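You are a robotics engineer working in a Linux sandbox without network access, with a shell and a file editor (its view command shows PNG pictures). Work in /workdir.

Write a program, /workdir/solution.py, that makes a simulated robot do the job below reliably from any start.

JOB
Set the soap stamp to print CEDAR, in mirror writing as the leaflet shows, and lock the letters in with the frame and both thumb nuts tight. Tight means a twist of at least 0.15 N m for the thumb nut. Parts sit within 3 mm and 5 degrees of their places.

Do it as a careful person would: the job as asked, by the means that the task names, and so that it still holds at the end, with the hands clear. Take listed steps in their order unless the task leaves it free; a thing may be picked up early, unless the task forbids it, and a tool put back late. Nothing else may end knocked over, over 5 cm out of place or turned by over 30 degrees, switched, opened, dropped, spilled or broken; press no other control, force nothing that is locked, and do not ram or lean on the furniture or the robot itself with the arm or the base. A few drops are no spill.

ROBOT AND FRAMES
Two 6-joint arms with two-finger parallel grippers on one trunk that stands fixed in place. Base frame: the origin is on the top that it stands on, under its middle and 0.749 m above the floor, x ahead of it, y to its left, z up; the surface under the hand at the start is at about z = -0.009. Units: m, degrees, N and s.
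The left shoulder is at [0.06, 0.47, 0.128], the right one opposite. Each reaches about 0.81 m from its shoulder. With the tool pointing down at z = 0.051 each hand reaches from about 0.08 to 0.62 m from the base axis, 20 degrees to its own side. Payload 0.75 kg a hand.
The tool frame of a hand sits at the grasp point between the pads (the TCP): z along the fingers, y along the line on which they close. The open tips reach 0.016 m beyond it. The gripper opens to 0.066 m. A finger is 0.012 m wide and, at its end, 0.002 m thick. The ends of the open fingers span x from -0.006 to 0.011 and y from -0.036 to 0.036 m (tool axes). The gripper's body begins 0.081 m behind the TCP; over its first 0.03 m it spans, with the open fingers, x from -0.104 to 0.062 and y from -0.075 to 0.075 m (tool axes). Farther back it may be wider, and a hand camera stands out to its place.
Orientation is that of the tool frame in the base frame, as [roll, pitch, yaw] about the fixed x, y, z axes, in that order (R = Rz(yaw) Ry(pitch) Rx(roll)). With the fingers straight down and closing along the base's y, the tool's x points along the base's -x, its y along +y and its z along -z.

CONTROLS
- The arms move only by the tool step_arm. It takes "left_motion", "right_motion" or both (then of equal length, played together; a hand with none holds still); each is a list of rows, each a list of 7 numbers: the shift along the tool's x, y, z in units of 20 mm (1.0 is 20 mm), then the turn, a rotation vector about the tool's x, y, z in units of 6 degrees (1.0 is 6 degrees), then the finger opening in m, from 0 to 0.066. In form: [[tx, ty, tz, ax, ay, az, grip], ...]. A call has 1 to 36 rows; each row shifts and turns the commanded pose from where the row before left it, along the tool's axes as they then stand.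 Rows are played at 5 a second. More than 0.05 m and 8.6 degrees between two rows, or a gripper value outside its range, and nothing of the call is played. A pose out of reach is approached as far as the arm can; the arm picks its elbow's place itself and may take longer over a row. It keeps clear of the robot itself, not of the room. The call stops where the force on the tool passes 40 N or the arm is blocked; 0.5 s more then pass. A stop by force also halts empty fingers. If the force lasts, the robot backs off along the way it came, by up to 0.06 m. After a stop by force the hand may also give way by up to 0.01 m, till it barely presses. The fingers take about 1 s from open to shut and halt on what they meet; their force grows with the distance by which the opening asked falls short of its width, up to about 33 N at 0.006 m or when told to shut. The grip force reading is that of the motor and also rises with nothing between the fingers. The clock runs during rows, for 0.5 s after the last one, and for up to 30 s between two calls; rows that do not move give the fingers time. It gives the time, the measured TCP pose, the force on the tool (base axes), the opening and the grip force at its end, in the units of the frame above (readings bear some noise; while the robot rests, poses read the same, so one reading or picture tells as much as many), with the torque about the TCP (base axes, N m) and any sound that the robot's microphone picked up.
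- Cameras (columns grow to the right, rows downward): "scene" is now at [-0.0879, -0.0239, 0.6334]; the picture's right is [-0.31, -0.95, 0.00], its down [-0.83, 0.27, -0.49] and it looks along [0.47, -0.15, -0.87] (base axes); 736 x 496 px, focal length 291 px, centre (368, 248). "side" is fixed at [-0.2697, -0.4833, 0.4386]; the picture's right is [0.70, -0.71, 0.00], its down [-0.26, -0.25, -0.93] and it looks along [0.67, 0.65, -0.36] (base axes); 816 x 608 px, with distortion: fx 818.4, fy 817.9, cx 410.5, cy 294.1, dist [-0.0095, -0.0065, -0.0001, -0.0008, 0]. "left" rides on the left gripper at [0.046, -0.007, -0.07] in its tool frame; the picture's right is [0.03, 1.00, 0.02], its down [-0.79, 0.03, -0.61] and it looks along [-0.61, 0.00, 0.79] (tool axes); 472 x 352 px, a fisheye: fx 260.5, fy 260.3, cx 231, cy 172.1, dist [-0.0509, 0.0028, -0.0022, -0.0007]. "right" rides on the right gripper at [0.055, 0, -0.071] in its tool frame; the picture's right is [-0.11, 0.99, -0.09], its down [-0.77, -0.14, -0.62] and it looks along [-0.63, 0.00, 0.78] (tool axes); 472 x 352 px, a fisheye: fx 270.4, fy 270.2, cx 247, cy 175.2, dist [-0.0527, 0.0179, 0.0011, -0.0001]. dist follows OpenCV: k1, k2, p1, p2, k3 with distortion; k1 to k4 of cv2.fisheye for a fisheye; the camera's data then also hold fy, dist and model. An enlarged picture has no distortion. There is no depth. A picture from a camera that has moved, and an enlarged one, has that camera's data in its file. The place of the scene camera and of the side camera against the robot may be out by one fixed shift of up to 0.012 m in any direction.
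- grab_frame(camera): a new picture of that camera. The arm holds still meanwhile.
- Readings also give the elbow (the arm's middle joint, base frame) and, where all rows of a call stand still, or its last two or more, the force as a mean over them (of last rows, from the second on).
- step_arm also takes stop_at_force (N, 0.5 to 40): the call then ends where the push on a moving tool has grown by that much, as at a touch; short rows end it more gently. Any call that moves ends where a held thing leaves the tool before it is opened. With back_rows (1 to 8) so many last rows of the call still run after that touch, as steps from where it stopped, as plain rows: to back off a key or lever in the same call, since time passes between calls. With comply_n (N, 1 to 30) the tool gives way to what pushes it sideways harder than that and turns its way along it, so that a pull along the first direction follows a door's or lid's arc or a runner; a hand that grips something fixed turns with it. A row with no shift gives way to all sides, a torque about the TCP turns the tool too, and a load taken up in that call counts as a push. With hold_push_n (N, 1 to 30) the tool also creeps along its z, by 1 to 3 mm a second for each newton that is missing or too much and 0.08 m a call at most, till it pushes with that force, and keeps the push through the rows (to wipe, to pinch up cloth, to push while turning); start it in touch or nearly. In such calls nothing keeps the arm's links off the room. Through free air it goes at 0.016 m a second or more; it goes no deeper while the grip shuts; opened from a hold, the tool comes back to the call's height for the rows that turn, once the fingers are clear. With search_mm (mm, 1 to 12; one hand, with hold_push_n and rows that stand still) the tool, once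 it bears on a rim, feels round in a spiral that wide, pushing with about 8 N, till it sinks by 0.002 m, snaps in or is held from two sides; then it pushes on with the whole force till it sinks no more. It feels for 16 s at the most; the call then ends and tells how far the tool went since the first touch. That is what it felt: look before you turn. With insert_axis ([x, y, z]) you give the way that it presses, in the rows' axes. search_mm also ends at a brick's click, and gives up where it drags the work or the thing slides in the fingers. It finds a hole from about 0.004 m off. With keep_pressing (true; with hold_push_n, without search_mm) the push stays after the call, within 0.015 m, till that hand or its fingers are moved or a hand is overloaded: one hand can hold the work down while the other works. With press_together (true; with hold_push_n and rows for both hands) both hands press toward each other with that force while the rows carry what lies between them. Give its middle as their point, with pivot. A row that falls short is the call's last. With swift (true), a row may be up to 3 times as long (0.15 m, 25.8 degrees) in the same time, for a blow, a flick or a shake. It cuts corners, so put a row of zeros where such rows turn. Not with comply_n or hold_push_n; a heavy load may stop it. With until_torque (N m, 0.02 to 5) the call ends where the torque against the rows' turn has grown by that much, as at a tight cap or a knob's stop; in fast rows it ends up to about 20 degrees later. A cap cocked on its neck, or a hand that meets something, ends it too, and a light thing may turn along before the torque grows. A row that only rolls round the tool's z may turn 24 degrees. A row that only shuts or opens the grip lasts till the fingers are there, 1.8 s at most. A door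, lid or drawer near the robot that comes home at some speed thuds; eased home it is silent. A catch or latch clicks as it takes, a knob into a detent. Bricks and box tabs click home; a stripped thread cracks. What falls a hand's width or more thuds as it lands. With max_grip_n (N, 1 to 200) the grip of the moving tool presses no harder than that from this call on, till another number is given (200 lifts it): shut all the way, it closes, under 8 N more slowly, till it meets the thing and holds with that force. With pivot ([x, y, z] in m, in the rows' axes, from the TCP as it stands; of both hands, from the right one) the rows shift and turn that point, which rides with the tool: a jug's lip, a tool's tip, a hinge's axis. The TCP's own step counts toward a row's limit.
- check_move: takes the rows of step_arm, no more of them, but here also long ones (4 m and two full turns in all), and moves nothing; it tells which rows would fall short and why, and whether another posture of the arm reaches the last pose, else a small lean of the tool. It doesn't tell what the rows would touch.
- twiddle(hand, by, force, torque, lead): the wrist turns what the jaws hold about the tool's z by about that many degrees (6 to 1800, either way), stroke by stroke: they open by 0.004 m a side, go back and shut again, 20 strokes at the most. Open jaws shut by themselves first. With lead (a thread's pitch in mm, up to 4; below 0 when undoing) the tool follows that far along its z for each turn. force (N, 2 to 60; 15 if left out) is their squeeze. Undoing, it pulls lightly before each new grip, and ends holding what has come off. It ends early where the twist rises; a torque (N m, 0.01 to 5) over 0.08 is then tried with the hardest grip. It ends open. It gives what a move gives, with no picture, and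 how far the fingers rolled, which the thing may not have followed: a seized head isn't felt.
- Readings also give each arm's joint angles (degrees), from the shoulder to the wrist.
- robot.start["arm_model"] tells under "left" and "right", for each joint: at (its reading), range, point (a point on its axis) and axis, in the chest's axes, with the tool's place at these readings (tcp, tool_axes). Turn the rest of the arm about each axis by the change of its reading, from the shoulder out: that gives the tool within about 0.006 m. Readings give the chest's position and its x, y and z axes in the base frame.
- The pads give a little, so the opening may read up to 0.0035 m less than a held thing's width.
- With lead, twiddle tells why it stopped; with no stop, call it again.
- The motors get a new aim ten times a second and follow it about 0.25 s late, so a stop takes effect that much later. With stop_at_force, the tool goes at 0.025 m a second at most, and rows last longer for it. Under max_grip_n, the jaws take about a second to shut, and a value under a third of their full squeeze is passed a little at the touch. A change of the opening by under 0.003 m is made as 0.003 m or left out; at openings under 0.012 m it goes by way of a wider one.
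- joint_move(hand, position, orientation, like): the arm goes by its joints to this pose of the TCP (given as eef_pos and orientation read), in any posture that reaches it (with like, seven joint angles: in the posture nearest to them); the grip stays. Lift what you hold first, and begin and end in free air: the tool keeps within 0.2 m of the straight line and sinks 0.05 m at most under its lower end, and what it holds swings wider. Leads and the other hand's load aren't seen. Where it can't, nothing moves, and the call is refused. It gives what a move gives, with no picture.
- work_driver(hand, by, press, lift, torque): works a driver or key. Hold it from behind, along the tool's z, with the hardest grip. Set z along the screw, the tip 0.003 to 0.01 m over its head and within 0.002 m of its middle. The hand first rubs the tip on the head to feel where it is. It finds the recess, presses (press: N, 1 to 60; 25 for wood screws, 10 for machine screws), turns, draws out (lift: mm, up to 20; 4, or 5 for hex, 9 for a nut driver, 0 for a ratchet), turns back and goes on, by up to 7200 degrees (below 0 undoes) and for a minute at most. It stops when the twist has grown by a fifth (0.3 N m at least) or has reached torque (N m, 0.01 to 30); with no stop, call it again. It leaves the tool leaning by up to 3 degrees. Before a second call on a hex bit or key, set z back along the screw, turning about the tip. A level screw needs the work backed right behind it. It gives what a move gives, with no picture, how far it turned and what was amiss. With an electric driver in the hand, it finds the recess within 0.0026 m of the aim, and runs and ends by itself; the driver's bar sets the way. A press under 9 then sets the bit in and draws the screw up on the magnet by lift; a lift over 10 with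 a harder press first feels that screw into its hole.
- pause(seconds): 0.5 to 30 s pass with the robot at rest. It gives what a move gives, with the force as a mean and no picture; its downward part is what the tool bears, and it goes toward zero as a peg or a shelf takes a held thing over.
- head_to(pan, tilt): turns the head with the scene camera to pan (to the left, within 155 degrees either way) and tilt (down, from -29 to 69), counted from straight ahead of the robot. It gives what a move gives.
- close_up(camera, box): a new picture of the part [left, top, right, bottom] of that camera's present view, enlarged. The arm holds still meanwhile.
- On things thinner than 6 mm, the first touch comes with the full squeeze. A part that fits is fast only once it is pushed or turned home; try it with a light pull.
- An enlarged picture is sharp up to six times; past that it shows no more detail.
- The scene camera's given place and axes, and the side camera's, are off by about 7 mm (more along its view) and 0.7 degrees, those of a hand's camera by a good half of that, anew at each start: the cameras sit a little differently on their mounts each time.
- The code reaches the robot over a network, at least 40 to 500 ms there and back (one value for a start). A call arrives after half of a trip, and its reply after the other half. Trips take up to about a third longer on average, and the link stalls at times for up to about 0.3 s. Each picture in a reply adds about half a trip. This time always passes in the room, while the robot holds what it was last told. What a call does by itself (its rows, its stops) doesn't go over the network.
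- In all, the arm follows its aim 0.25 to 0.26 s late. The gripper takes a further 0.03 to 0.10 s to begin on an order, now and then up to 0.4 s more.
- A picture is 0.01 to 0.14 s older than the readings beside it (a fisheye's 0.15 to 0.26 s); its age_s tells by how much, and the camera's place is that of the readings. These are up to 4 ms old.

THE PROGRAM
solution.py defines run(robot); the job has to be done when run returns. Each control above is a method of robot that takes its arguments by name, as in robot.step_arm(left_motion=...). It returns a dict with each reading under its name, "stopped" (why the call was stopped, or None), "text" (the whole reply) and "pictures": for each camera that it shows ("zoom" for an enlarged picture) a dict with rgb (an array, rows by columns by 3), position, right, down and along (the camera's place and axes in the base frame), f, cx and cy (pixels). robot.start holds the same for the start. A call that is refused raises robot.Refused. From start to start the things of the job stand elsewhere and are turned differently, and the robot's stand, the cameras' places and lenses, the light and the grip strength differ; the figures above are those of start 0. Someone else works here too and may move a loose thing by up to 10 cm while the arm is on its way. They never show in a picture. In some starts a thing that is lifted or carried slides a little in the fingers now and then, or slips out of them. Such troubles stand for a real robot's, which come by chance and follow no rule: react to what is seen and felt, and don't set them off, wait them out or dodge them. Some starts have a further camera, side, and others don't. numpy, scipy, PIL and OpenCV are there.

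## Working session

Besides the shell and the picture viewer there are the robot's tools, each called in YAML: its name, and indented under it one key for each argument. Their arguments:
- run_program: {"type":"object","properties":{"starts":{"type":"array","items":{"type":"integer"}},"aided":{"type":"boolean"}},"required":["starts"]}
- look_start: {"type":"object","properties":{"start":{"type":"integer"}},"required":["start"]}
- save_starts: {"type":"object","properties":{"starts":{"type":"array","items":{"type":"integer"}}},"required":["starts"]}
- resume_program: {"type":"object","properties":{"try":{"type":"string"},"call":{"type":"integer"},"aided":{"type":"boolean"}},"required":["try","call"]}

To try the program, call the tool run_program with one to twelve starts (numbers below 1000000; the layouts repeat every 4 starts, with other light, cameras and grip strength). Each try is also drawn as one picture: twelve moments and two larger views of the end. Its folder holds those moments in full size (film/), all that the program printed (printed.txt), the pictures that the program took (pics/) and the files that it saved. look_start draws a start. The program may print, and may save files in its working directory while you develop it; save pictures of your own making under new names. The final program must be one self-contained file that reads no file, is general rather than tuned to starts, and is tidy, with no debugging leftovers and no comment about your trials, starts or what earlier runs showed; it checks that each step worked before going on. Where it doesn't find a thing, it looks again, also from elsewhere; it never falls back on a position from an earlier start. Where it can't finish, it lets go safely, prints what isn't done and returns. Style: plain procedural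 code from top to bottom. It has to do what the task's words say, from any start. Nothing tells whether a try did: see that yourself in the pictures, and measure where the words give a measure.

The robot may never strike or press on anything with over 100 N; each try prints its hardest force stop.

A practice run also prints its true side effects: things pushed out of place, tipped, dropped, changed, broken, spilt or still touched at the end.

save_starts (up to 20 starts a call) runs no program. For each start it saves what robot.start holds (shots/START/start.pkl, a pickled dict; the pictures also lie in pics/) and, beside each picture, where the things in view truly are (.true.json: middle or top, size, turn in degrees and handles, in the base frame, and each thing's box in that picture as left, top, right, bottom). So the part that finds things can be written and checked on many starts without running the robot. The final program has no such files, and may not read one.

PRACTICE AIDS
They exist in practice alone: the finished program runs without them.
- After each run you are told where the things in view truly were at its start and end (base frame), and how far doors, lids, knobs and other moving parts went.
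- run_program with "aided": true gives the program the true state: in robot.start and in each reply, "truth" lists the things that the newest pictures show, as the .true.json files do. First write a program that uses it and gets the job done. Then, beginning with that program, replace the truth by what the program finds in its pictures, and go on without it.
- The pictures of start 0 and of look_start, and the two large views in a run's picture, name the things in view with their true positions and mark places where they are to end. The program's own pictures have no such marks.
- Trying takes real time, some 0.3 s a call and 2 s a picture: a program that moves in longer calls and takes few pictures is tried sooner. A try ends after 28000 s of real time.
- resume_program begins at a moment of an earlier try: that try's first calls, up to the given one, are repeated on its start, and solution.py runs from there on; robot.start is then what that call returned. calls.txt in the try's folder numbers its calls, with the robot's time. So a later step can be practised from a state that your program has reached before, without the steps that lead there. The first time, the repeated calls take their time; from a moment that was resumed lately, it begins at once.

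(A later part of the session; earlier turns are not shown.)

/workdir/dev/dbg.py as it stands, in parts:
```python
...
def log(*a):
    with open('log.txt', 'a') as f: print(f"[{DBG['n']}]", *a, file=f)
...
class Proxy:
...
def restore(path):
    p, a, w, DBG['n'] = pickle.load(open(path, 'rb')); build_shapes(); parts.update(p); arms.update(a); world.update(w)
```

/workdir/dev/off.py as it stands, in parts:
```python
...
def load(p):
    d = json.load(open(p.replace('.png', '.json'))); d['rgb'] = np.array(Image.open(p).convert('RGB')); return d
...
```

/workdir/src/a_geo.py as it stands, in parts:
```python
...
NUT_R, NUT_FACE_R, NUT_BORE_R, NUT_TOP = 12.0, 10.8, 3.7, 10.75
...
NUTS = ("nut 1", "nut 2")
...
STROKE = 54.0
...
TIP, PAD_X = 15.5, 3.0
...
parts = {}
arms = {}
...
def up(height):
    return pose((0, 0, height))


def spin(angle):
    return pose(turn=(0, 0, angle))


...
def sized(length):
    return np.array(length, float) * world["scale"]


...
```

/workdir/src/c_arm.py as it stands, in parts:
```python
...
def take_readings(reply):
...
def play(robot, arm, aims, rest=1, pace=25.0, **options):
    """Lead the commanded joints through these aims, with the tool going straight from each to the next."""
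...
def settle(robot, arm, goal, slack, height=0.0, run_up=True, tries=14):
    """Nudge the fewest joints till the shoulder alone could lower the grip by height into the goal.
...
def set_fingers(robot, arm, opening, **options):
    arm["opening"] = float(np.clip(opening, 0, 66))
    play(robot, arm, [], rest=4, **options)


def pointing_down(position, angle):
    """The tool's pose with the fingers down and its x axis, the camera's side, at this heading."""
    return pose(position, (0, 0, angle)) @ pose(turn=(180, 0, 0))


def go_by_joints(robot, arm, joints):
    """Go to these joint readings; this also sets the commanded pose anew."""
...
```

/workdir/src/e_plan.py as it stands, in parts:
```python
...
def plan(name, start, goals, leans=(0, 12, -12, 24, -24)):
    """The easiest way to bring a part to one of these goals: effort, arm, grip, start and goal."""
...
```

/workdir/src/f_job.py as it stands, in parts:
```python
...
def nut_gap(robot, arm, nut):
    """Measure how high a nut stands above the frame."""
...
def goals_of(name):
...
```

```bash
cd /workdir; cat dev/build.sh dev/dbg.py dev/e6.py dev/e7.py dev/off.py
```

```text
#!/bin/bash
cd /workdir; cat src/*.py "$@" > solution.py


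import time, pickle, os, sys, traceback
np.set_printoptions(precision=2, suppress=True, linewidth=200)
DBG = {'n': 0, 't0': time.time(), 'joints': []}
def log(*a):
    with open('log.txt', 'a') as f: print(f"[{DBG['n']}]", *a, file=f)
def overlay(camera, names=None, z=1, extra=None):
    out = []
    for view in camera["views"]:
        im = cv2.resize(view["rgb"][..., ::-1], None, fx=z, fy=z, interpolation=cv2.INTER_CUBIC)
        one = dict(camera, views=[view])
        E = all_edges(one, parts if names is None else names)
        if extra is not None: E = np.r_[E, extra]
        P, _, off, cl = measure(one, E, 2)
        for u, g in zip(pixels(view, carry(inv(camera["pose"]), P)), (abs(off) < 1.2) & (cl > 0.2)):
            cv2.circle(im, tuple((((u + .5) * z - .5) * 16).astype(int)), 10, (0, 255, 0) if g else (0, 0, 255), -1, cv2.LINE_AA, 4)
        cv2.putText(im, str(DBG['n']), (5, 20), 0, 0.7, (0, 255, 255), 2)
        out.append(im)
    return out
class Proxy:
    def __init__(s, r): s.r = r; s.start = r.start; s.Refused = r.Refused
    def __getattr__(s, k):
        def f(**kw):
            DBG['n'] += 1; r = getattr(s.r, k)(**kw); DBG['last'] = r
            odd = [l for l in r['text'].split('\n') if not l.startswith(('time', 'left_', 'right_', 'chest', 'head', 'left joints', 'right joints', 'truth'))]
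            if k not in ('close_up', 'grab_frame') and (odd or r['stopped']): log(k, r['stopped'], odd)
            return r
        return f
def rel(T, B=None):
    d = difference(inv(parts['holder'] if B is None else B) @ T, np.eye(4))
    if abs(d[5]) > 90: d = difference(inv(parts['holder'] if B is None else B) @ T @ spin(180), np.eye(4))
    return d
def wrap(name, after):
    f = globals()[name]
    def g(*a, **k):
        n = DBG['n']
        try: r = f(*a, **k)
        except Setback as e:
            log(name, 'setback', e)
            if name == 'look': cv2.imwrite(f"v{DBG['n']:04d}.jpg", overlay(DBG['cam'], z=1.5)[0])
            raise
        after(r, DBG['n'] - n, *a, **k); return r
    globals()[name] = g
def _look(r, n, robot, arm, names, **k):
    if arm['held']: parts[arm['held']] = grip_now(arm)
    cv2.imwrite(f"v{DBG['n']:04d}.jpg", overlay(r, z=1.5)[0])
    log('look', names[0], round(DBG['sup'], 2), 'trim', difference(tool_now(arm), true_tool(arm, arm['joints'])), *(['held', round(DBG['psup'], 2), rel(grip_now(arm))] if arm['held'] else []))
wrap('hand_camera', lambda r, n, *a, **k: DBG.update(cam=r))
wrap('fit_camera', lambda r, n, *a, **k: DBG.update(sup=r))
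wrap('fit_part', lambda r, n, *a, **k: DBG.update(psup=r[1]))
wrap('look', _look)
wrap('see_held', lambda r, n, cam, arm: log('   grip', rel(arm['grip'], DBG.get('grip', arm['grip']))))
wrap('refit', lambda r, n, cam, name, *a: log('   refit', name, round(DBG['psup'], 2), rel(parts[name])[[0, 1, 2, 5]]))
wrap('settle', lambda r, n, robot, arm, goal, *a, **k: log('settle', n, 'calls', round(r, 2), rel(grip_now(arm), goal)))
wrap('move', lambda r, n, robot, arm, goal, **k: log('move', rel(grip_now(arm), goal), 'droop', arm['droop']))
wrap('sink', lambda r, n, robot, arm, level: log('sink', n, round(r, 2), rel(grip_now(arm)), DBG['last'].get(arm['hand'] + '_contact_force')))
wrap('set_fingers', lambda r, n, robot, arm, o, **k: log('fingers', round(o, 1), 'gap', round(arm['gap'], 1), DBG['last'][arm['hand'] + '_grasp_force']))
wrap('plan', lambda r, n, name, *a, **k: (DBG.update(grip=r[2]), log('PLAN', name, round(r[0], 2), r[1]['hand'], 'lean', round(180 - tilt(r[2])), 'heading', round(heading(r[4] @ inv(r[2]))))))
wrap('turn_joints', lambda r, n, robot, arm, turn, *a, **k: DBG['joints'].append((DBG['n'], arm['hand'], turn, arm['aim'], arm['joints'], arm['droop'])))
wrap('get_ready', lambda r, n, *a: log('ready', world['scale'], list(parts), time.time() - DBG['t0']))
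wrap('nut_gap', lambda r, n, robot, arm, nut: log('NUT gap', round(r, 2), round(DBG['psup'], 2), rel(parts[nut])[:3], 'hand', rel(grip_now(arm), parts[nut])))
def checkpoint(tag):
    log('CHECKPOINT', tag, round(time.time() - DBG['t0'])); pickle.dump((parts, arms, world, DBG['n']), open(f'state_{tag}.pkl', 'wb')); pickle.dump(DBG['joints'], open('joints.pkl', 'wb'))
def restore(path):
    p, a, w, DBG['n'] = pickle.load(open(path, 'rb')); build_shapes(); parts.update(p); arms.update(a); world.update(w)
def run(robot):
    robot = Proxy(robot); build_shapes(); set_up_arms(robot)
    for a in arms.values(): withdraw(robot, a)
    get_ready(robot, 0)
    for name in STEPS[:6]:
        checkpoint(name)
        survey(robot); do_step(robot, name)
        for a in arms.values(): withdraw(robot, a)
    checkpoint('nuts')
def run(robot):
    robot = Proxy(robot); restore('/workdir/runs/011_start0/state_nuts.pkl'); take_readings(robot.start)
    name = min(NUTS, key=lambda n: parts[n][1, 3]); arm = arms['right']
    do_step(robot, name)
    checkpoint('tight')
    for by, torque in ((20, 0.25), (-20, 0.12), (20, 0.25), (20, 0.35), (20, 0.5)):
        nut_gap(robot, arm, name)
        settle(robot, arm, parts[name] @ spin(-27), [0.9, 0.9, 1.5, 1.2, 1.2, 2], run_up=False, tries=8)
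        r = take_readings(robot.twiddle(hand='right', by=by, lead=1.2*np.sign(by), force=15, torque=torque)); log(by, torque, r['time'])
        go_by_joints(robot, arm, arm['joints'])
    nut_gap(robot, arm, name)
import glob, json, time, pickle, sys
from PIL import Image
for f in sorted(glob.glob('/workdir/src/*.py')): exec(compile(open(f).read(), f, 'exec'))
np.set_printoptions(precision=2, suppress=True, linewidth=200)
def load(p):
    d = json.load(open(p.replace('.png', '.json'))); d['rgb'] = np.array(Image.open(p).convert('RGB')); return d
build_shapes()
```

```bash
cd /workdir; ls runs; grep -n "NUT gap" runs/015*/log.txt; cat runs/015*/calls.txt | tail -130 | cut -c1-150 | head -70
```

```text
002_start0
003_start0
003_start1
003_start2
003_start3
004_start0
004_start1
004_start3
005_start0
005_start1
005_start2
005_start3
006_start0
006_start2
007_start0
008_start0
009_start0
010_start0
011_start0
012_start0
013_start0
014_start0
015_start0
24:[295] NUT gap 8.82 0.91 [64.43  0.23 37.53] hand [ -1.39   1.23  -1.54  -0.03   0.52 -56.77]
27:[300] NUT gap 8.21 0.87 [64.38 -0.07 36.93] hand [-0.73 -1.32  0.11  1.16  0.37 -0.9 ]
30:[306] NUT gap 7.57 0.92 [64.36 -0.08 36.28] hand [-2.01  0.13  1.57  0.34  0.81 -0.47]
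33:[310] NUT gap 7.18 0.93 [64.51  0.01 35.89] hand [ 1.89 -0.71 -2.2   0.11 -0.56 -0.56]
36:[316] NUT gap 6.28 0.91 [64.35 -0.11 35.  ] hand [-0.87 -0.05  1.66  0.1  -0.17 -0.39]
39:[319] NUT gap 5.99 0.87 [64.54  0.03 34.7 ] hand [-0.2  -0.24 -0.49  0.22 -0.19 -0.62]
42:[321] NUT gap 5.14 0.86 [64.37 -0.07 33.85] hand [ 0.76 -0.17  0.06  0.24 -0.25 -0.65]
45:[323] NUT gap 4.48 0.87 [64.37 -0.09 33.2 ] hand [ 0.58 -0.01  0.6   0.34 -0.2  -0.44]
48:[325] NUT gap 3.79 0.86 [64.26 -0.14 32.5 ] hand [ 0.22  0.12  1.16  0.32 -0.08 -0.36]
51:[327] NUT gap 3.29 0.85 [64.38 -0.07 32.  ] hand [ 0.91 -0.17  1.3   0.28 -0.24 -0.49]
54:[332] NUT gap 2.94 0.85 [64.48  0.04 31.65] hand [ 1.91 -0.14  0.03  0.25 -0.67 -0.46]
57:[336] NUT gap 2.1 0.91 [64.3   0.03 30.82] hand [-2.39 -0.54  1.02 -0.07  0.45 -0.98]
60:[342] NUT gap 1.66 0.86 [64.41  0.06 30.37] hand [-0.1  -1.37  2.11 -0.45 -0.39 -0.45]
63:[347] NUT gap 1.09 0.8 [64.45 -0.02 29.8 ] hand [ 2.19 -0.19 -0.8   0.19 -0.69 -0.3 ]
66:[350] NUT gap 1.19 0.83 [64.46  0.03 29.9 ] hand [-2.58  0.55  2.1   0.28  0.61 -0.89]
69:[353] NUT gap 1.11 0.84 [64.47 -0.03 29.82] hand [ 2.32 -0.66 -1.64  0.29 -0.15  0.01]
72:[357] NUT gap 1.08 0.85 [64.35 -0.02 29.79] hand [ 0.54  0.08 -0.49  0.45 -0.25 -0.24]
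75:[359] NUT gap 1.14 0.86 [64.4   0.04 29.85] hand [ 1.09 -0.6  -0.99  0.56 -0.45 -0.27]
78:[365] NUT gap 0.97 0.89 [64.27 -0.   29.69] hand [ 0.42  1.11  1.5   0.41  0.11 -0.65]
81:[368] NUT gap 0.88 0.86 [64.22 -0.01 29.59] hand [-1.53 -0.74 -0.27 -0.16  0.37 -0.03]
84:[372] NUT gap 0.92 0.89 [64.28 -0.06 29.63] hand [-2.75  1.66  0.78  0.21  0.55 -0.06]
87:[378] NUT gap 1.01 0.85 [64.33 -0.   29.72] hand [ 1.83 -1.17  1.2  -0.37 -0.27 -0.22]
90:[382] NUT gap 1.12 0.83 [64.46  0.03 29.83] hand [ 2.22 -1.07 -2.84  0.09 -0.1  -0.28]
93:[385] NUT gap 1.06 0.85 [64.32  0.   29.77] hand [ 0.7   0.02  1.22 -0.09 -0.06 -0.58]
96:[388] NUT gap 1.06 0.86 [64.35  0.06 29.77] hand [-0.53 -0.81 -2.16 -0.07  0.03 -1.1 ]
99:[393] NUT gap 1.08 0.87 [64.32  0.04 29.79] hand [ 1.5  -0.62  0.16  0.06 -0.69 -0.68]
102:[396] NUT gap 1.07 0.87 [64.38 -0.03 29.78] hand [-1.33  0.08 -0.11  0.29 -0.01 -0.92]
105:[400] NUT gap 1.08 0.85 [64.4  -0.08 29.8 ] hand [ 1.79 -1.23 -0.09  0.11 -0.79 -0.94]
108:[403] NUT gap 1.03 0.87 [64.3   0.03 29.74] hand [-1.72  0.19  0.04  0.16  0.15 -0.14]
111:[408] NUT gap 1.07 0.86 [64.35  0.   29.79] hand [ 1.16  0.15  0.53  0.19 -0.69 -0.18]
285 529.6 s step_arm
286 531.2 s step_arm
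287 533.1 s step_arm
288 535.2 s step_arm
289 537.0 s step_arm
290 538.9 s step_arm
291 540.4 s step_arm
292 542.0 s step_arm
293 547.5 s twiddle
294 548.6 s joint_move
295 549.2 s close_up
296 552.4 s step_arm
297 553.9 s step_arm
298 555.6 s step_arm
299 569.2 s step_arm
300 569.5 s close_up
301 571.5 s step_arm
302 573.0 s step_arm
303 574.7 s step_arm
304 576.2 s step_arm
305 589.3 s step_arm
306 589.7 s close_up
307 591.9 s step_arm
308 593.4 s step_arm
309 606.7 s step_arm
310 607.1 s close_up
311 609.1 s step_arm
312 610.6 s step_arm
313 612.3 s step_arm
314 614.0 s step_arm
315 627.3 s step_arm
316 627.7 s close_up
317 629.6 s step_arm
318 643.0 s step_arm
319 643.4 s close_up
320 656.8 s step_arm
321 657.2 s close_up
322 671.7 s step_arm
323 672.2 s close_up
324 686.1 s step_arm
325 686.5 s close_up
326 700.5 s step_arm
327 700.9 s close_up
328 703.1 s step_arm
329 704.8 s step_arm
330 706.4 s step_arm
331 719.0 s step_arm
332 719.5 s close_up
333 721.5 s step_arm
334 723.0 s step_arm
335 736.4 s step_arm
336 736.9 s close_up
337 739.1 s step_arm
338 740.9 s step_arm
339 742.4 s step_arm
340 743.9 s step_arm
341 757.2 s step_arm
342 757.6 s close_up
343 759.5 s step_arm
344 761.1 s step_arm
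345 762.7 s step_arm
346 776.5 s step_arm
347 776.9 s close_up
348 779.0 s step_arm
349 785.9 s step_arm
350 786.5 s close_up
351 788.4 s step_arm
352 795.4 s step_arm
353 795.8 s close_up
354 797.7 s step_arm
```

View /workdir/start0/pics/000_scene.png

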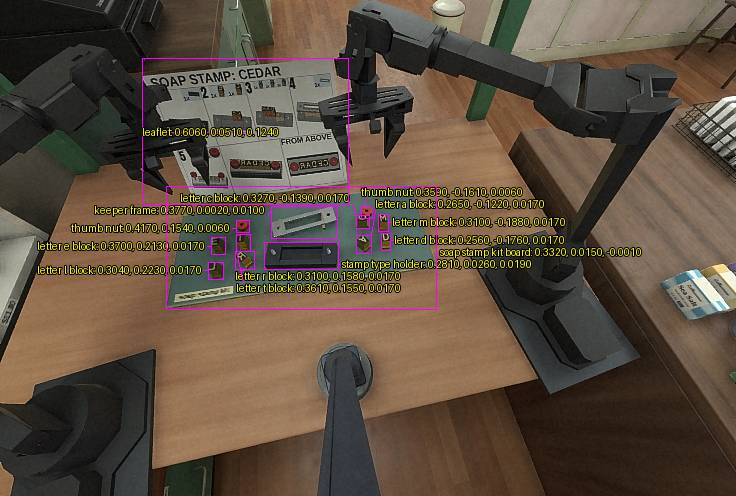

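```bash
cd /workdir; cat > dev/e8.py <<'EOF'
def run(robot):
    robot = Proxy(robot); restore('/workdir/runs/011_start0/state_nuts.pkl'); take_readings(robot.start)
    name = min(NUTS, key=lambda n: parts[n][1, 3]); arm = arms['right']
    cost, arm, grip, start, goal = plan(name, parts[name], goals_of(name), (0,))
    parts[name] = up(29.8 - goal[2, 3]) @ goal
    arm["grip"] = up(TIP) @ inv(pointing_down((0, 0, sized(NUT_TOP) - 6), STROKE / 2))
    arm['opening'] = arm['gap']; go_by_joints(robot, arm, arm['joints'])
    for by, torque in ((54, 0.25), (54, 0.25), (54, 0.25), (20, 0.25), (-20, 0.12), (20, 0.25), (20, 0.35), (20, 0.5)):
        nut_gap(robot, arm, name)
        settle(robot, arm, parts[name] @ spin(-27 * (by < 0)), [0.9, 0.9, 1.5, 1.2, 1.2, 2], run_up=False, tries=8)
        r = take_readings(robot.twiddle(hand='right', by=by, lead=1.2*np.sign(by), force=15, torque=torque)); log(by, torque, r['time'], r['right_torque'], [t for t in r.get('truth', []) if 'nut' in str(t) or 'holder' in str(t)])
        arm['opening'] = arm['gap']
        go_by_joints(robot, arm, arm['joints'])
        r = robot.grab_frame(camera='right'); log([t for t in r.get('truth', []) if 'nut' in str(t) or 'holder' in str(t)])
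    nut_gap(robot, arm, name)
EOF
dev/build.sh dev/dbg.py dev/e8.py
```

```text
(no output)
```

resume_program:
  try: "015_start0"
  call: 347
  aided: true

```text
start 0: the program ran to its end; ended at 961 s after 52 calls; force stops 0; side effects: the hand isn't clear of wj stamp nut1; picture: runs/016_start0/film.png
truly, at the start (base frame, m): stamp type holder middle [0.281, 0.026, 0.019], turned -107.0 degrees; letter r block middle [0.31, 0.158, 0.017], turned -57.0 degrees; letter a block middle [0.265, -0.122, 0.017], turned 119.0 degrees; letter d block middle [0.256, -0.176, 0.017], turned 78.0 degrees; letter e block middle [0.37, 0.213, 0.017], turned 83.0 degrees; letter c block middle [0.327, -0.139, 0.017], turned 162.0 degrees; keeper frame middle [0.377, 0.002, 0.01], turned 91.0 degrees; thumb nut middle [0.417, 0.154, 0.006], turned 110.0 degrees; thumb nut middle [0.359, -0.161, 0.006], turned -36.0 degrees; letter t block middle [0.361, 0.155, 0.017], turned -99.0 degrees; letter l block middle [0.304, 0.223, 0.017], turned -98.0 degrees; letter m block middle [0.31, -0.188, 0.017], turned -99.0 degrees; soap stamp kit board middle [0.332, 0.015, -0.001], turned -99.0 degrees; leaflet middle [0.606, 0.051, 0.124], turned -98.0 degrees
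truly, at the end (base frame, m): stamp type holder middle [0.282, 0.026, 0.019], turned -107.0 degrees; letter r block middle [0.293, 0.063, 0.03], turned -107.0 degrees; letter a block middle [0.287, 0.045, 0.03], turned -107.0 degrees; letter d block middle [0.281, 0.026, 0.03], turned -107.0 degrees; letter e block middle [0.276, 0.008, 0.03], turned -107.0 degrees; letter c block middle [0.27, -0.01, 0.03], turned -107.0 degrees; keeper frame middle [0.282, 0.026, 0.026], turned 73.0 degrees; thumb nut middle [0.417, 0.154, 0.006], turned 110.0 degrees; thumb nut middle [0.263, -0.035, 0.035], turned -163.0 degrees; soap stamp kit board middle [0.333, 0.016, -0.001], turned -99.0 degrees; letter m block middle [0.31, -0.188, 0.017], turned -99.0 degrees; letter t block middle [0.361, 0.155, 0.017], turned -99.0 degrees; letter l block middle [0.304, 0.223, 0.017], turned -98.0 degrees; leaflet middle [0.606, 0.051, 0.124], turned -98.0 degrees
```

```bash
cd /workdir; cut -c1-900 runs/016_start0/log.txt
```

```text
[266] PLAN nut 2 0.2 right lean 0 heading -107
[268] look holder 0.75 trim [-1.47 -1.73 -0.03  0.32 -0.64 -0.04]
[268] NUT gap 1.24 0.8 [64.51  0.1  29.95] hand [ 2.42 -0.34 -0.92  0.1  -0.9  -0.16]
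[269] settle 1 calls 0.63 [ 0.7  -0.47 -0.94  0.14 -0.48 -0.13]
[270] twiddle the twist at the wrist rose to the torque asked for ['fingers rolled: 21.0', 'strokes: 2', 'stopped: the twist at the wrist rose to the torque asked for']
[270] 54 0.25 808.9 [-0.32, 0.23, -0.07] [{'name': 'stamp type holder', 'centre': [0.281, 0.026, 0.019], 'size': [0.165, 0.059, 0.038], 'yaw': -107.0, 'tilt': 0, 'foot_top_z': [-0.001, 0.038]}, {'name': 'thumb nut', 'centre': [0.417, 0.154, 0.006], 'size': [0.028, 0.028, 0.013], 'yaw': 110.0, 'tilt': 0, 'foot_top_z': [-0.001, 0.012]}, {'name': 'thumb nut', 'centre': [0.263, -0.036, 0.035], 'size': [0.028, 0.028, 0.013], 'yaw': -162.0, 'tilt': 0, 'foot_top_z': [0.029, 0.042]}]
[272] [{'name': 'stamp type holder', 'centre': [0.281, 0.026, 0.019], 'size': [0.165, 0.059, 0.038], 'yaw': -107.0, 'tilt': 0, 'foot_top_z': [-0.001, 0.038]}, {'name': 'thumb nut', 'centre': [0.417, 0.154, 0.006], 'size': [0.028, 0.028, 0.013], 'yaw': 110.0, 'tilt': 0, 'foot_top_z': [-0.001, 0.012]}, {'name': 'thumb nut', 'centre': [0.263, -0.036, 0.035], 'size': [0.028, 0.028, 0.013], 'yaw': -162.0, 'tilt': 0, 'foot_top_z': [0.029, 0.042]}]
[273] look holder 0.82 trim [-0.79 -1.86  0.12  0.62  0.08  0.18]
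[273] NUT gap 0.97 0.91 [64.48  0.01 29.68] hand [  3.67   1.05 -11.32  -0.23  -0.12 -51.12]
[276] settle 3 calls 0.93 [ 0.5   0.85  0.58  0.33 -0.44 -0.21]
[277] twiddle None ['fingers rolled: 54.0', 'strokes: 2']
[277] 54 0.25 837.0 [-0.29, 0.21, -0.02] [{'name': 'stamp type holder', 'centre': [0.282, 0.026, 0.019], 'size': [0.165, 0.059, 0.038], 'yaw': -107.0, 'tilt': 0, 'foot_top_z': [-0.001, 0.038]}, {'name': 'thumb nut', 'centre': [0.417, 0.154, 0.006], 'size': [0.028, 0.028, 0.013], 'yaw': 110.0, 'tilt': 0, 'foot_top_z': [-0.001, 0.012]}, {'name': 'thumb nut', 'centre': [0.263, -0.035, 0.035], 'size': [0.028, 0.028, 0.013], 'yaw': -162.0, 'tilt': 0, 'foot_top_z': [0.029, 0.042]}]
[279] [{'name': 'stamp type holder', 'centre': [0.282, 0.026, 0.019], 'size': [0.165, 0.059, 0.038], 'yaw': -107.0, 'tilt': 0, 'foot_top_z': [-0.001, 0.038]}, {'name': 'thumb nut', 'centre': [0.417, 0.154, 0.006], 'size': [0.028, 0.028, 0.013], 'yaw': 110.0, 'tilt': 0, 'foot_top_z': [-0.001, 0.012]}, {'name': 'thumb nut', 'centre': [0.263, -0.035, 0.035], 'size': [0.028, 0.028, 0.013], 'yaw': -162.0, 'tilt': 0, 'foot_top_z': [0.029, 0.042]}]
[280] look holder 0.74 trim [-0.67 -2.47  1.25  0.9   0.42  0.83]
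[280] NUT gap 1.74 0.97 [64.47 -0.29 30.46] hand [  6.09  -3.58   1.51   0.84  -1.75 -65.79]
[283] settle 3 calls 0.63 [-0.02 -0.54  0.72  0.13 -0.4  -0.18]
[284] twiddle the twist at the wrist rose to the torque asked for ['fingers rolled: 52.0', 'strokes: 2', 'stopped: the twist at the wrist rose to the torque asked for']
[284] 54 0.25 870.5 [-0.35, 0.13, -0.01] [{'name': 'stamp type holder', 'centre': [0.282, 0.026, 0.019], 'size': [0.165, 0.059, 0.038], 'yaw': -107.0, 'tilt': 0, 'foot_top_z': [-0.001, 0.038]}, {'name': 'thumb nut', 'centre': [0.417, 0.154, 0.006], 'size': [0.028, 0.028, 0.013], 'yaw': 110.0, 'tilt': 0, 'foot_top_z': [-0.001, 0.012]}, {'name': 'thumb nut', 'centre': [0.263, -0.035, 0.035], 'size': [0.028, 0.028, 0.013], 'yaw': -162.0, 'tilt': 0, 'foot_top_z': [0.029, 0.042]}]
[286] [{'name': 'stamp type holder', 'centre': [0.282, 0.026, 0.019], 'size': [0.165, 0.059, 0.038], 'yaw': -107.0, 'tilt': 0, 'foot_top_z': [-0.001, 0.038]}, {'name': 'thumb nut', 'centre': [0.417, 0.154, 0.006], 'size': [0.028, 0.028, 0.013], 'yaw': 110.0, 'tilt': 0, 'foot_top_z': [-0.001, 0.012]}, {'name': 'thumb nut', 'centre': [0.263, -0.035, 0.035], 'size': [0.028, 0.028, 0.013], 'yaw': -162.0, 'tilt': 0, 'foot_top_z': [0.029, 0.042]}]
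[287] look holder 0.79 trim [-0.71 -2.11 -0.02  0.59  0.05  0.18]
[287] NUT gap 0.9 0.84 [64.35  0.08 29.61] hand [ -0.35   0.18  -2.62   0.7   -0.06 -42.54]
[291] settle 4 calls 0.58 [ 0.59 -0.1  -0.38  0.13 -0.1  -0.12]
[292] twiddle None ['fingers rolled: 20.0', 'strokes: 2']
[292] 20 0.25 894.4 [-0.34, 0.1, 0.0] [{'name': 'stamp type holder', 'centre': [0.282, 0.026, 0.019], 'size': [0.165, 0.059, 0.038], 'yaw': -107.0, 'tilt': 0, 'foot_top_z': [-0.001, 0.038]}, {'name': 'thumb nut', 'centre': [0.417, 0.154, 0.006], 'size': [0.028, 0.028, 0.013], 'yaw': 110.0, 'tilt': 0, 'foot_top_z': [-0.001, 0.012]}, {'name': 'thumb nut', 'centre': [0.263, -0.035, 0.035], 'size': [0.028, 0.028, 0.013], 'yaw': -162.0, 'tilt': 0, 'foot_top_z': [0.029, 0.042]}]
[294] [{'name': 'stamp type holder', 'centre': [0.282, 0.026, 0.019], 'size': [0.165, 0.059, 0.038], 'yaw': -107.0, 'tilt': 0, 'foot_top_z': [-0.001, 0.038]}, {'name': 'thumb nut', 'centre': [0.417, 0.154, 0.006], 'size': [0.028, 0.028, 0.013], 'yaw': 110.0, 'tilt': 0, 'foot_top_z': [-0.001, 0.012]}, {'name': 'thumb nut', 'centre': [0.263, -0.035, 0.035], 'size': [0.028, 0.028, 0.013], 'yaw': -162.0, 'tilt': 0, 'foot_top_z': [0.029, 0.042]}]
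[295] look holder 0.81 trim [-1.01 -1.83 -0.5   0.23 -0.23  0.09]
[295] NUT gap 0.97 0.83 [64.46  0.01 29.69] hand [  1.02   0.42  -0.62   0.77  -0.36 -19.05]
[296] settle 1 calls 0.55 [ 0.01 -0.52  0.28 -0.03 -0.21  0.59]
[297] twiddle the twist at the wrist rose to the torque asked for ['fingers rolled: -19.0', 'strokes: 2', 'stopped: the twist at the wrist rose to the torque asked for']
[297] -20 0.12 912.5 [0.04, 0.03, 0.0] [{'name': 'stamp type holder', 'centre': [0.282, 0.026, 0.019], 'size': [0.165, 0.059, 0.038], 'yaw': -107.0, 'tilt': 0, 'foot_top_z': [-0.001, 0.038]}, {'name': 'thumb nut', 'centre': [0.417, 0.154, 0.006], 'size': [0.028, 0.028, 0.013], 'yaw': 110.0, 'tilt': 0, 'foot_top_z': [-0.001, 0.012]}, {'name': 'thumb nut', 'centre': [0.263, -0.035, 0.035], 'size': [0.028, 0.028, 0.013], 'yaw': -162.0, 'tilt': 0, 'foot_top_z': [0.029, 0.042]}]
[299] [{'name': 'stamp type holder', 'centre': [0.282, 0.026, 0.019], 'size': [0.165, 0.059, 0.038], 'yaw': -107.0, 'tilt': 0, 'foot_top_z': [-0.001, 0.038]}, {'name': 'thumb nut', 'centre': [0.417, 0.154, 0.006], 'size': [0.028, 0.028, 0.013], 'yaw': 110.0, 'tilt': 0, 'foot_top_z': [-0.001, 0.012]}, {'name': 'thumb nut', 'centre': [0.263, -0.035, 0.035], 'size': [0.028, 0.028, 0.013], 'yaw': -162.0, 'tilt': 0, 'foot_top_z': [0.029, 0.042]}]
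[300] look holder 0.8 trim [-1.34 -1.98 -0.41  0.23 -0.5   0.14]
[300] NUT gap 0.79 0.85 [64.3 -0.1 29.5] hand [-0.76 -0.37  1.33 -0.25  0.07 -7.78]
[302] settle 2 calls 0.63 [-0.38  0.03 -0.95  0.12 -0.22 -0.41]
[303] twiddle None ['fingers rolled: 20.0', 'strokes: 1']
[303] 20 0.25 925.4 [0.27, 0.0, 0.0] [{'name': 'stamp type holder', 'centre': [0.282, 0.026, 0.019], 'size': [0.165, 0.059, 0.038], 'yaw': -107.0, 'tilt': 0, 'foot_top_z': [-0.001, 0.038]}, {'name': 'thumb nut', 'centre': [0.417, 0.154, 0.006], 'size': [0.028, 0.028, 0.013], 'yaw': 110.0, 'tilt': 0, 'foot_top_z': [-0.001, 0.012]}, {'name': 'thumb nut', 'centre': [0.263, -0.035, 0.035], 'size': [0.028, 0.028, 0.013], 'yaw': -162.0, 'tilt': 0, 'foot_top_z': [0.029, 0.042]}]
[305] [{'name': 'stamp type holder', 'centre': [0.282, 0.026, 0.019], 'size': [0.165, 0.059, 0.038], 'yaw': -107.0, 'tilt': 0, 'foot_top_z': [-0.001, 0.038]}, {'name': 'thumb nut', 'centre': [0.417, 0.154, 0.006], 'size': [0.028, 0.028, 0.013], 'yaw': 110.0, 'tilt': 0, 'foot_top_z': [-0.001, 0.012]}, {'name': 'thumb nut', 'centre': [0.263, -0.035, 0.035], 'size': [0.028, 0.028, 0.013], 'yaw': -162.0, 'tilt': 0, 'foot_top_z': [0.029, 0.042]}]
[306] look holder 0.83 trim [-0.97 -2.14 -0.42  0.3  -0.16  0.06]
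[306] NUT gap 0.71 0.88 [64.27 -0.01 29.42] hand [ -3.33  -1.09   0.81  -0.33   0.47 -20.39]
[309] settle 3 calls 0.42 [ 0.13  0.16  0.51  0.01 -0.44  0.24]
[310] twiddle None ['fingers rolled: 20.0', 'strokes: 2']
[310] 20 0.35 947.2 [-0.28, -0.02, 0.05] [{'name': 'stamp type holder', 'centre': [0.282, 0.026, 0.019], 'size': [0.165, 0.059, 0.038], 'yaw': -107.0, 'tilt': 0, 'foot_top_z': [-0.001, 0.038]}, {'name': 'thumb nut', 'centre': [0.417, 0.154, 0.006], 'size': [0.028, 0.028, 0.013], 'yaw': 110.0, 'tilt': 0, 'foot_top_z': [-0.001, 0.012]}, {'name': 'thumb nut', 'centre': [0.263, -0.035, 0.035], 'size': [0.028, 0.028, 0.013], 'yaw': -163.0, 'tilt': 0, 'foot_top_z': [0.029, 0.042]}]
[312] [{'name': 'stamp type holder', 'centre': [0.282, 0.026, 0.019], 'size': [0.165, 0.059, 0.038], 'yaw': -107.0, 'tilt': 0, 'foot_top_z': [-0.001, 0.038]}, {'name': 'thumb nut', 'centre': [0.417, 0.154, 0.006], 'size': [0.028, 0.028, 0.013], 'yaw': 110.0, 'tilt': 0, 'foot_top_z': [-0.001, 0.012]}, {'name': 'thumb nut', 'centre': [0.263, -0.035, 0.035], 'size': [0.028, 0.028, 0.013], 'yaw': -163.0, 'tilt': 0, 'foot_top_z': [0.029, 0.042]}]
[313] look holder 0.82 trim [-1.1  -1.9  -0.19  0.13 -0.29  0.2 ]
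[313] NUT gap 1.01 0.86 [64.45 -0.04 29.72] hand [  0.14   0.59   0.62   0.87  -0.57 -18.44]
[314] settle 1 calls 0.75 [-0.54 -0.68  0.02  0.36  0.07 -1.16]
[315] twiddle None ['fingers rolled: 20.0', 'strokes: 1']
[315] 20 0.5 958.6 [-0.34, 0.15, -0.04] [{'name': 'stamp type holder', 'centre': [0.282, 0.026, 0.019], 'size': [0.165, 0.059, 0.038], 'yaw': -107.0, 'tilt': 0, 'foot_top_z': [-0.001, 0.038]}, {'name': 'thumb nut', 'centre': [0.417, 0.154, 0.006], 'size': [0.028, 0.028, 0.013], 'yaw': 110.0, 'tilt': 0, 'foot_top_z': [-0.001, 0.012]}, {'name': 'thumb nut', 'centre': [0.263, -0.035, 0.035], 'size': [0.028, 0.028, 0.013], 'yaw': -163.0, 'tilt': 0, 'foot_top_z': [0.029, 0.042]}]
[317] [{'name': 'stamp type holder', 'centre': [0.282, 0.026, 0.019], 'size': [0.165, 0.059, 0.038], 'yaw': -107.0, 'tilt': 0, 'foot_top_z': [-0.001, 0.038]}, {'name': 'thumb nut', 'centre': [0.417, 0.154, 0.006], 'size': [0.028, 0.028, 0.013], 'yaw': 110.0, 'tilt': 0, 'foot_top_z': [-0.001, 0.012]}, {'name': 'thumb nut', 'centre': [0.263, -0.035, 0.035], 'size': [0.028, 0.028, 0.013], 'yaw': -163.0, 'tilt': 0, 'foot_top_z': [0.029, 0.042]}]
[318] look holder 0.82 trim [-1.23 -1.97 -0.33  0.24 -0.17  0.09]
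[318] NUT gap 0.99 0.86 [64.43 -0.03 29.71] hand [  0.23   1.38  -0.31   0.29   0.32 -21.48]
```

```bash
cd /workdir; cat > dev/e8.py <<'EOF'
def tr(r): return [(t['yaw'], t['centre']) for t in r.get('truth', []) if ('nut' in t['name'] and t['centre'][2] > 0.02) or 'holder' in t['name']]
def run(robot):
    robot = Proxy(robot); restore('/workdir/runs/011_start0/state_nuts.pkl'); take_readings(robot.start)
    name = min(NUTS, key=lambda n: parts[n][1, 3]); arm = arms['right']
    cost, arm, grip, start, goal = plan(name, parts[name], goals_of(name), (0,))
    parts[name] = up(29.8 - goal[2, 3]) @ goal
    arm["grip"] = up(TIP) @ inv(pointing_down((0, 0, sized(NUT_TOP) - 8), STROKE / 2))
    arm['opening'] = arm['gap']; go_by_joints(robot, arm, arm['joints'])
    log(tr(robot.grab_frame(camera='right')))
    for force in (5, 8, 14, 22, 200, 200):
        nut_gap(robot, arm, name)
        settle(robot, arm, parts[name], [0.9, 0.9, 1.5, 1.2, 1.2, 2], run_up=False, tries=8)
        wide = arm['opening']
        set_fingers(robot, arm, 0, max_grip_n=force)
        q0 = arm['joints'][5]; a0 = arm['aim'][5]
        for k in range(9):
            r = play(robot, arm, [arm['aim'] + np.eye(6)[5] * (3 if k else 0)], rest=2)
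            log(force, 'aim', round(arm['aim'][5] - a0, 1), 'q', round(arm['joints'][5] - q0, 2), r['right_torque'], r['right_contact_force'], r['right_grasp_force'], round(arm['gap'], 1), tr(r))
        set_fingers(robot, arm, wide)
        log(tr(robot.grab_frame(camera='right')))
    nut_gap(robot, arm, name)
EOF
dev/build.sh dev/dbg.py dev/e8.py; python3 - <<'EOF'
import pickle
p,a,w,n=pickle.load(open('/workdir/runs/011_start0/state_nuts.pkl','rb'))
for h in a: print(a[h]['axes'], a[h]['at'], a[h]['range'])
EOF
```

```text
[[ 0.00000000e+00  0.00000000e+00 -1.00000000e+00]
 [ 6.77835868e-01  7.35213259e-01  0.00000000e+00]
 [ 6.77835868e-01  7.35213259e-01  0.00000000e+00]
 [-7.34513945e-01  6.77236125e-01 -4.29009975e-02]
 [ 6.77835783e-01  7.35213167e-01  5.00011208e-04]
 [ 1.09965106e-02 -1.09030824e-02  9.99880093e-01]] [ 4.266e+01  1.480e+01  7.274e+01 -3.000e-02  9.334e+01  4.231e+01] [[-175.  175.]
 [-104.   70.]
 [   2.  178.]
 [-175.  175.]
 [-105.  126.]
 [-175.  175.]]
[[ 0.00000000e+00  0.00000000e+00  1.00000000e+00]
 [-7.79401222e-01  6.26525128e-01  0.00000000e+00]
 [-7.79401222e-01  6.26525128e-01  0.00000000e+00]
 [ 6.23440869e-01  7.75423225e-01  1.00201321e-01]
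 [-7.79313070e-01  6.26634646e-01 -4.00000526e-04]
 [-9.00344844e-03 -1.17971800e-02 -9.99889876e-01]] [ 5.122e+01  1.241e+01  7.184e+01 -2.000e-02  9.660e+01  5.100e+01] [[-175.  175.]
 [-104.   70.]
 [   2.  178.]
 [-175.  175.]
 [-105.  126.]
 [-175.  175.]]
```

resume_program:
  try: "015_start0"
  call: 347
  aided: true

```text
start 0: the program ran to its end; ended at 931 s after 98 calls; force stops 0; side effects: the hand isn't clear of wj stamp nut1; picture: runs/017_start0/film.png
truly, at the start (base frame, m): stamp type holder middle [0.281, 0.026, 0.019], turned -107.0 degrees; letter r block middle [0.31, 0.158, 0.017], turned -57.0 degrees; letter a block middle [0.265, -0.122, 0.017], turned 119.0 degrees; letter d block middle [0.256, -0.176, 0.017], turned 78.0 degrees; letter e block middle [0.37, 0.213, 0.017], turned 83.0 degrees; letter c block middle [0.327, -0.139, 0.017], turned 162.0 degrees; keeper frame middle [0.377, 0.002, 0.01], turned 91.0 degrees; thumb nut middle [0.417, 0.154, 0.006], turned 110.0 degrees; thumb nut middle [0.359, -0.161, 0.006], turned -36.0 degrees; letter t block middle [0.361, 0.155, 0.017], turned -99.0 degrees; letter l block middle [0.304, 0.223, 0.017], turned -98.0 degrees; letter m block middle [0.31, -0.188, 0.017], turned -99.0 degrees; soap stamp kit board middle [0.332, 0.015, -0.001], turned -99.0 degrees; leaflet middle [0.606, 0.051, 0.124], turned -98.0 degrees
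truly, at the end (base frame, m): stamp type holder middle [0.282, 0.028, 0.019], turned -107.0 degrees; letter r block middle [0.293, 0.064, 0.03], turned -107.0 degrees; letter a block middle [0.287, 0.046, 0.03], turned -107.0 degrees; letter d block middle [0.282, 0.027, 0.03], turned -107.0 degrees; letter e block middle [0.276, 0.009, 0.03], turned -107.0 degrees; letter c block middle [0.271, -0.009, 0.03], turned -107.0 degrees; keeper frame middle [0.282, 0.027, 0.026], turned 73.0 degrees; thumb nut middle [0.417, 0.154, 0.006], turned 110.0 degrees; thumb nut middle [0.263, -0.034, 0.035], turned -165.0 degrees; soap stamp kit board middle [0.333, 0.016, -0.001], turned -99.0 degrees; letter m block middle [0.31, -0.187, 0.017], turned -99.0 degrees; letter t block middle [0.362, 0.155, 0.017], turned -99.0 degrees; letter l block middle [0.304, 0.224, 0.017], turned -98.0 degrees; leaflet middle [0.606, 0.051, 0.124], turned -98.0 degrees
```

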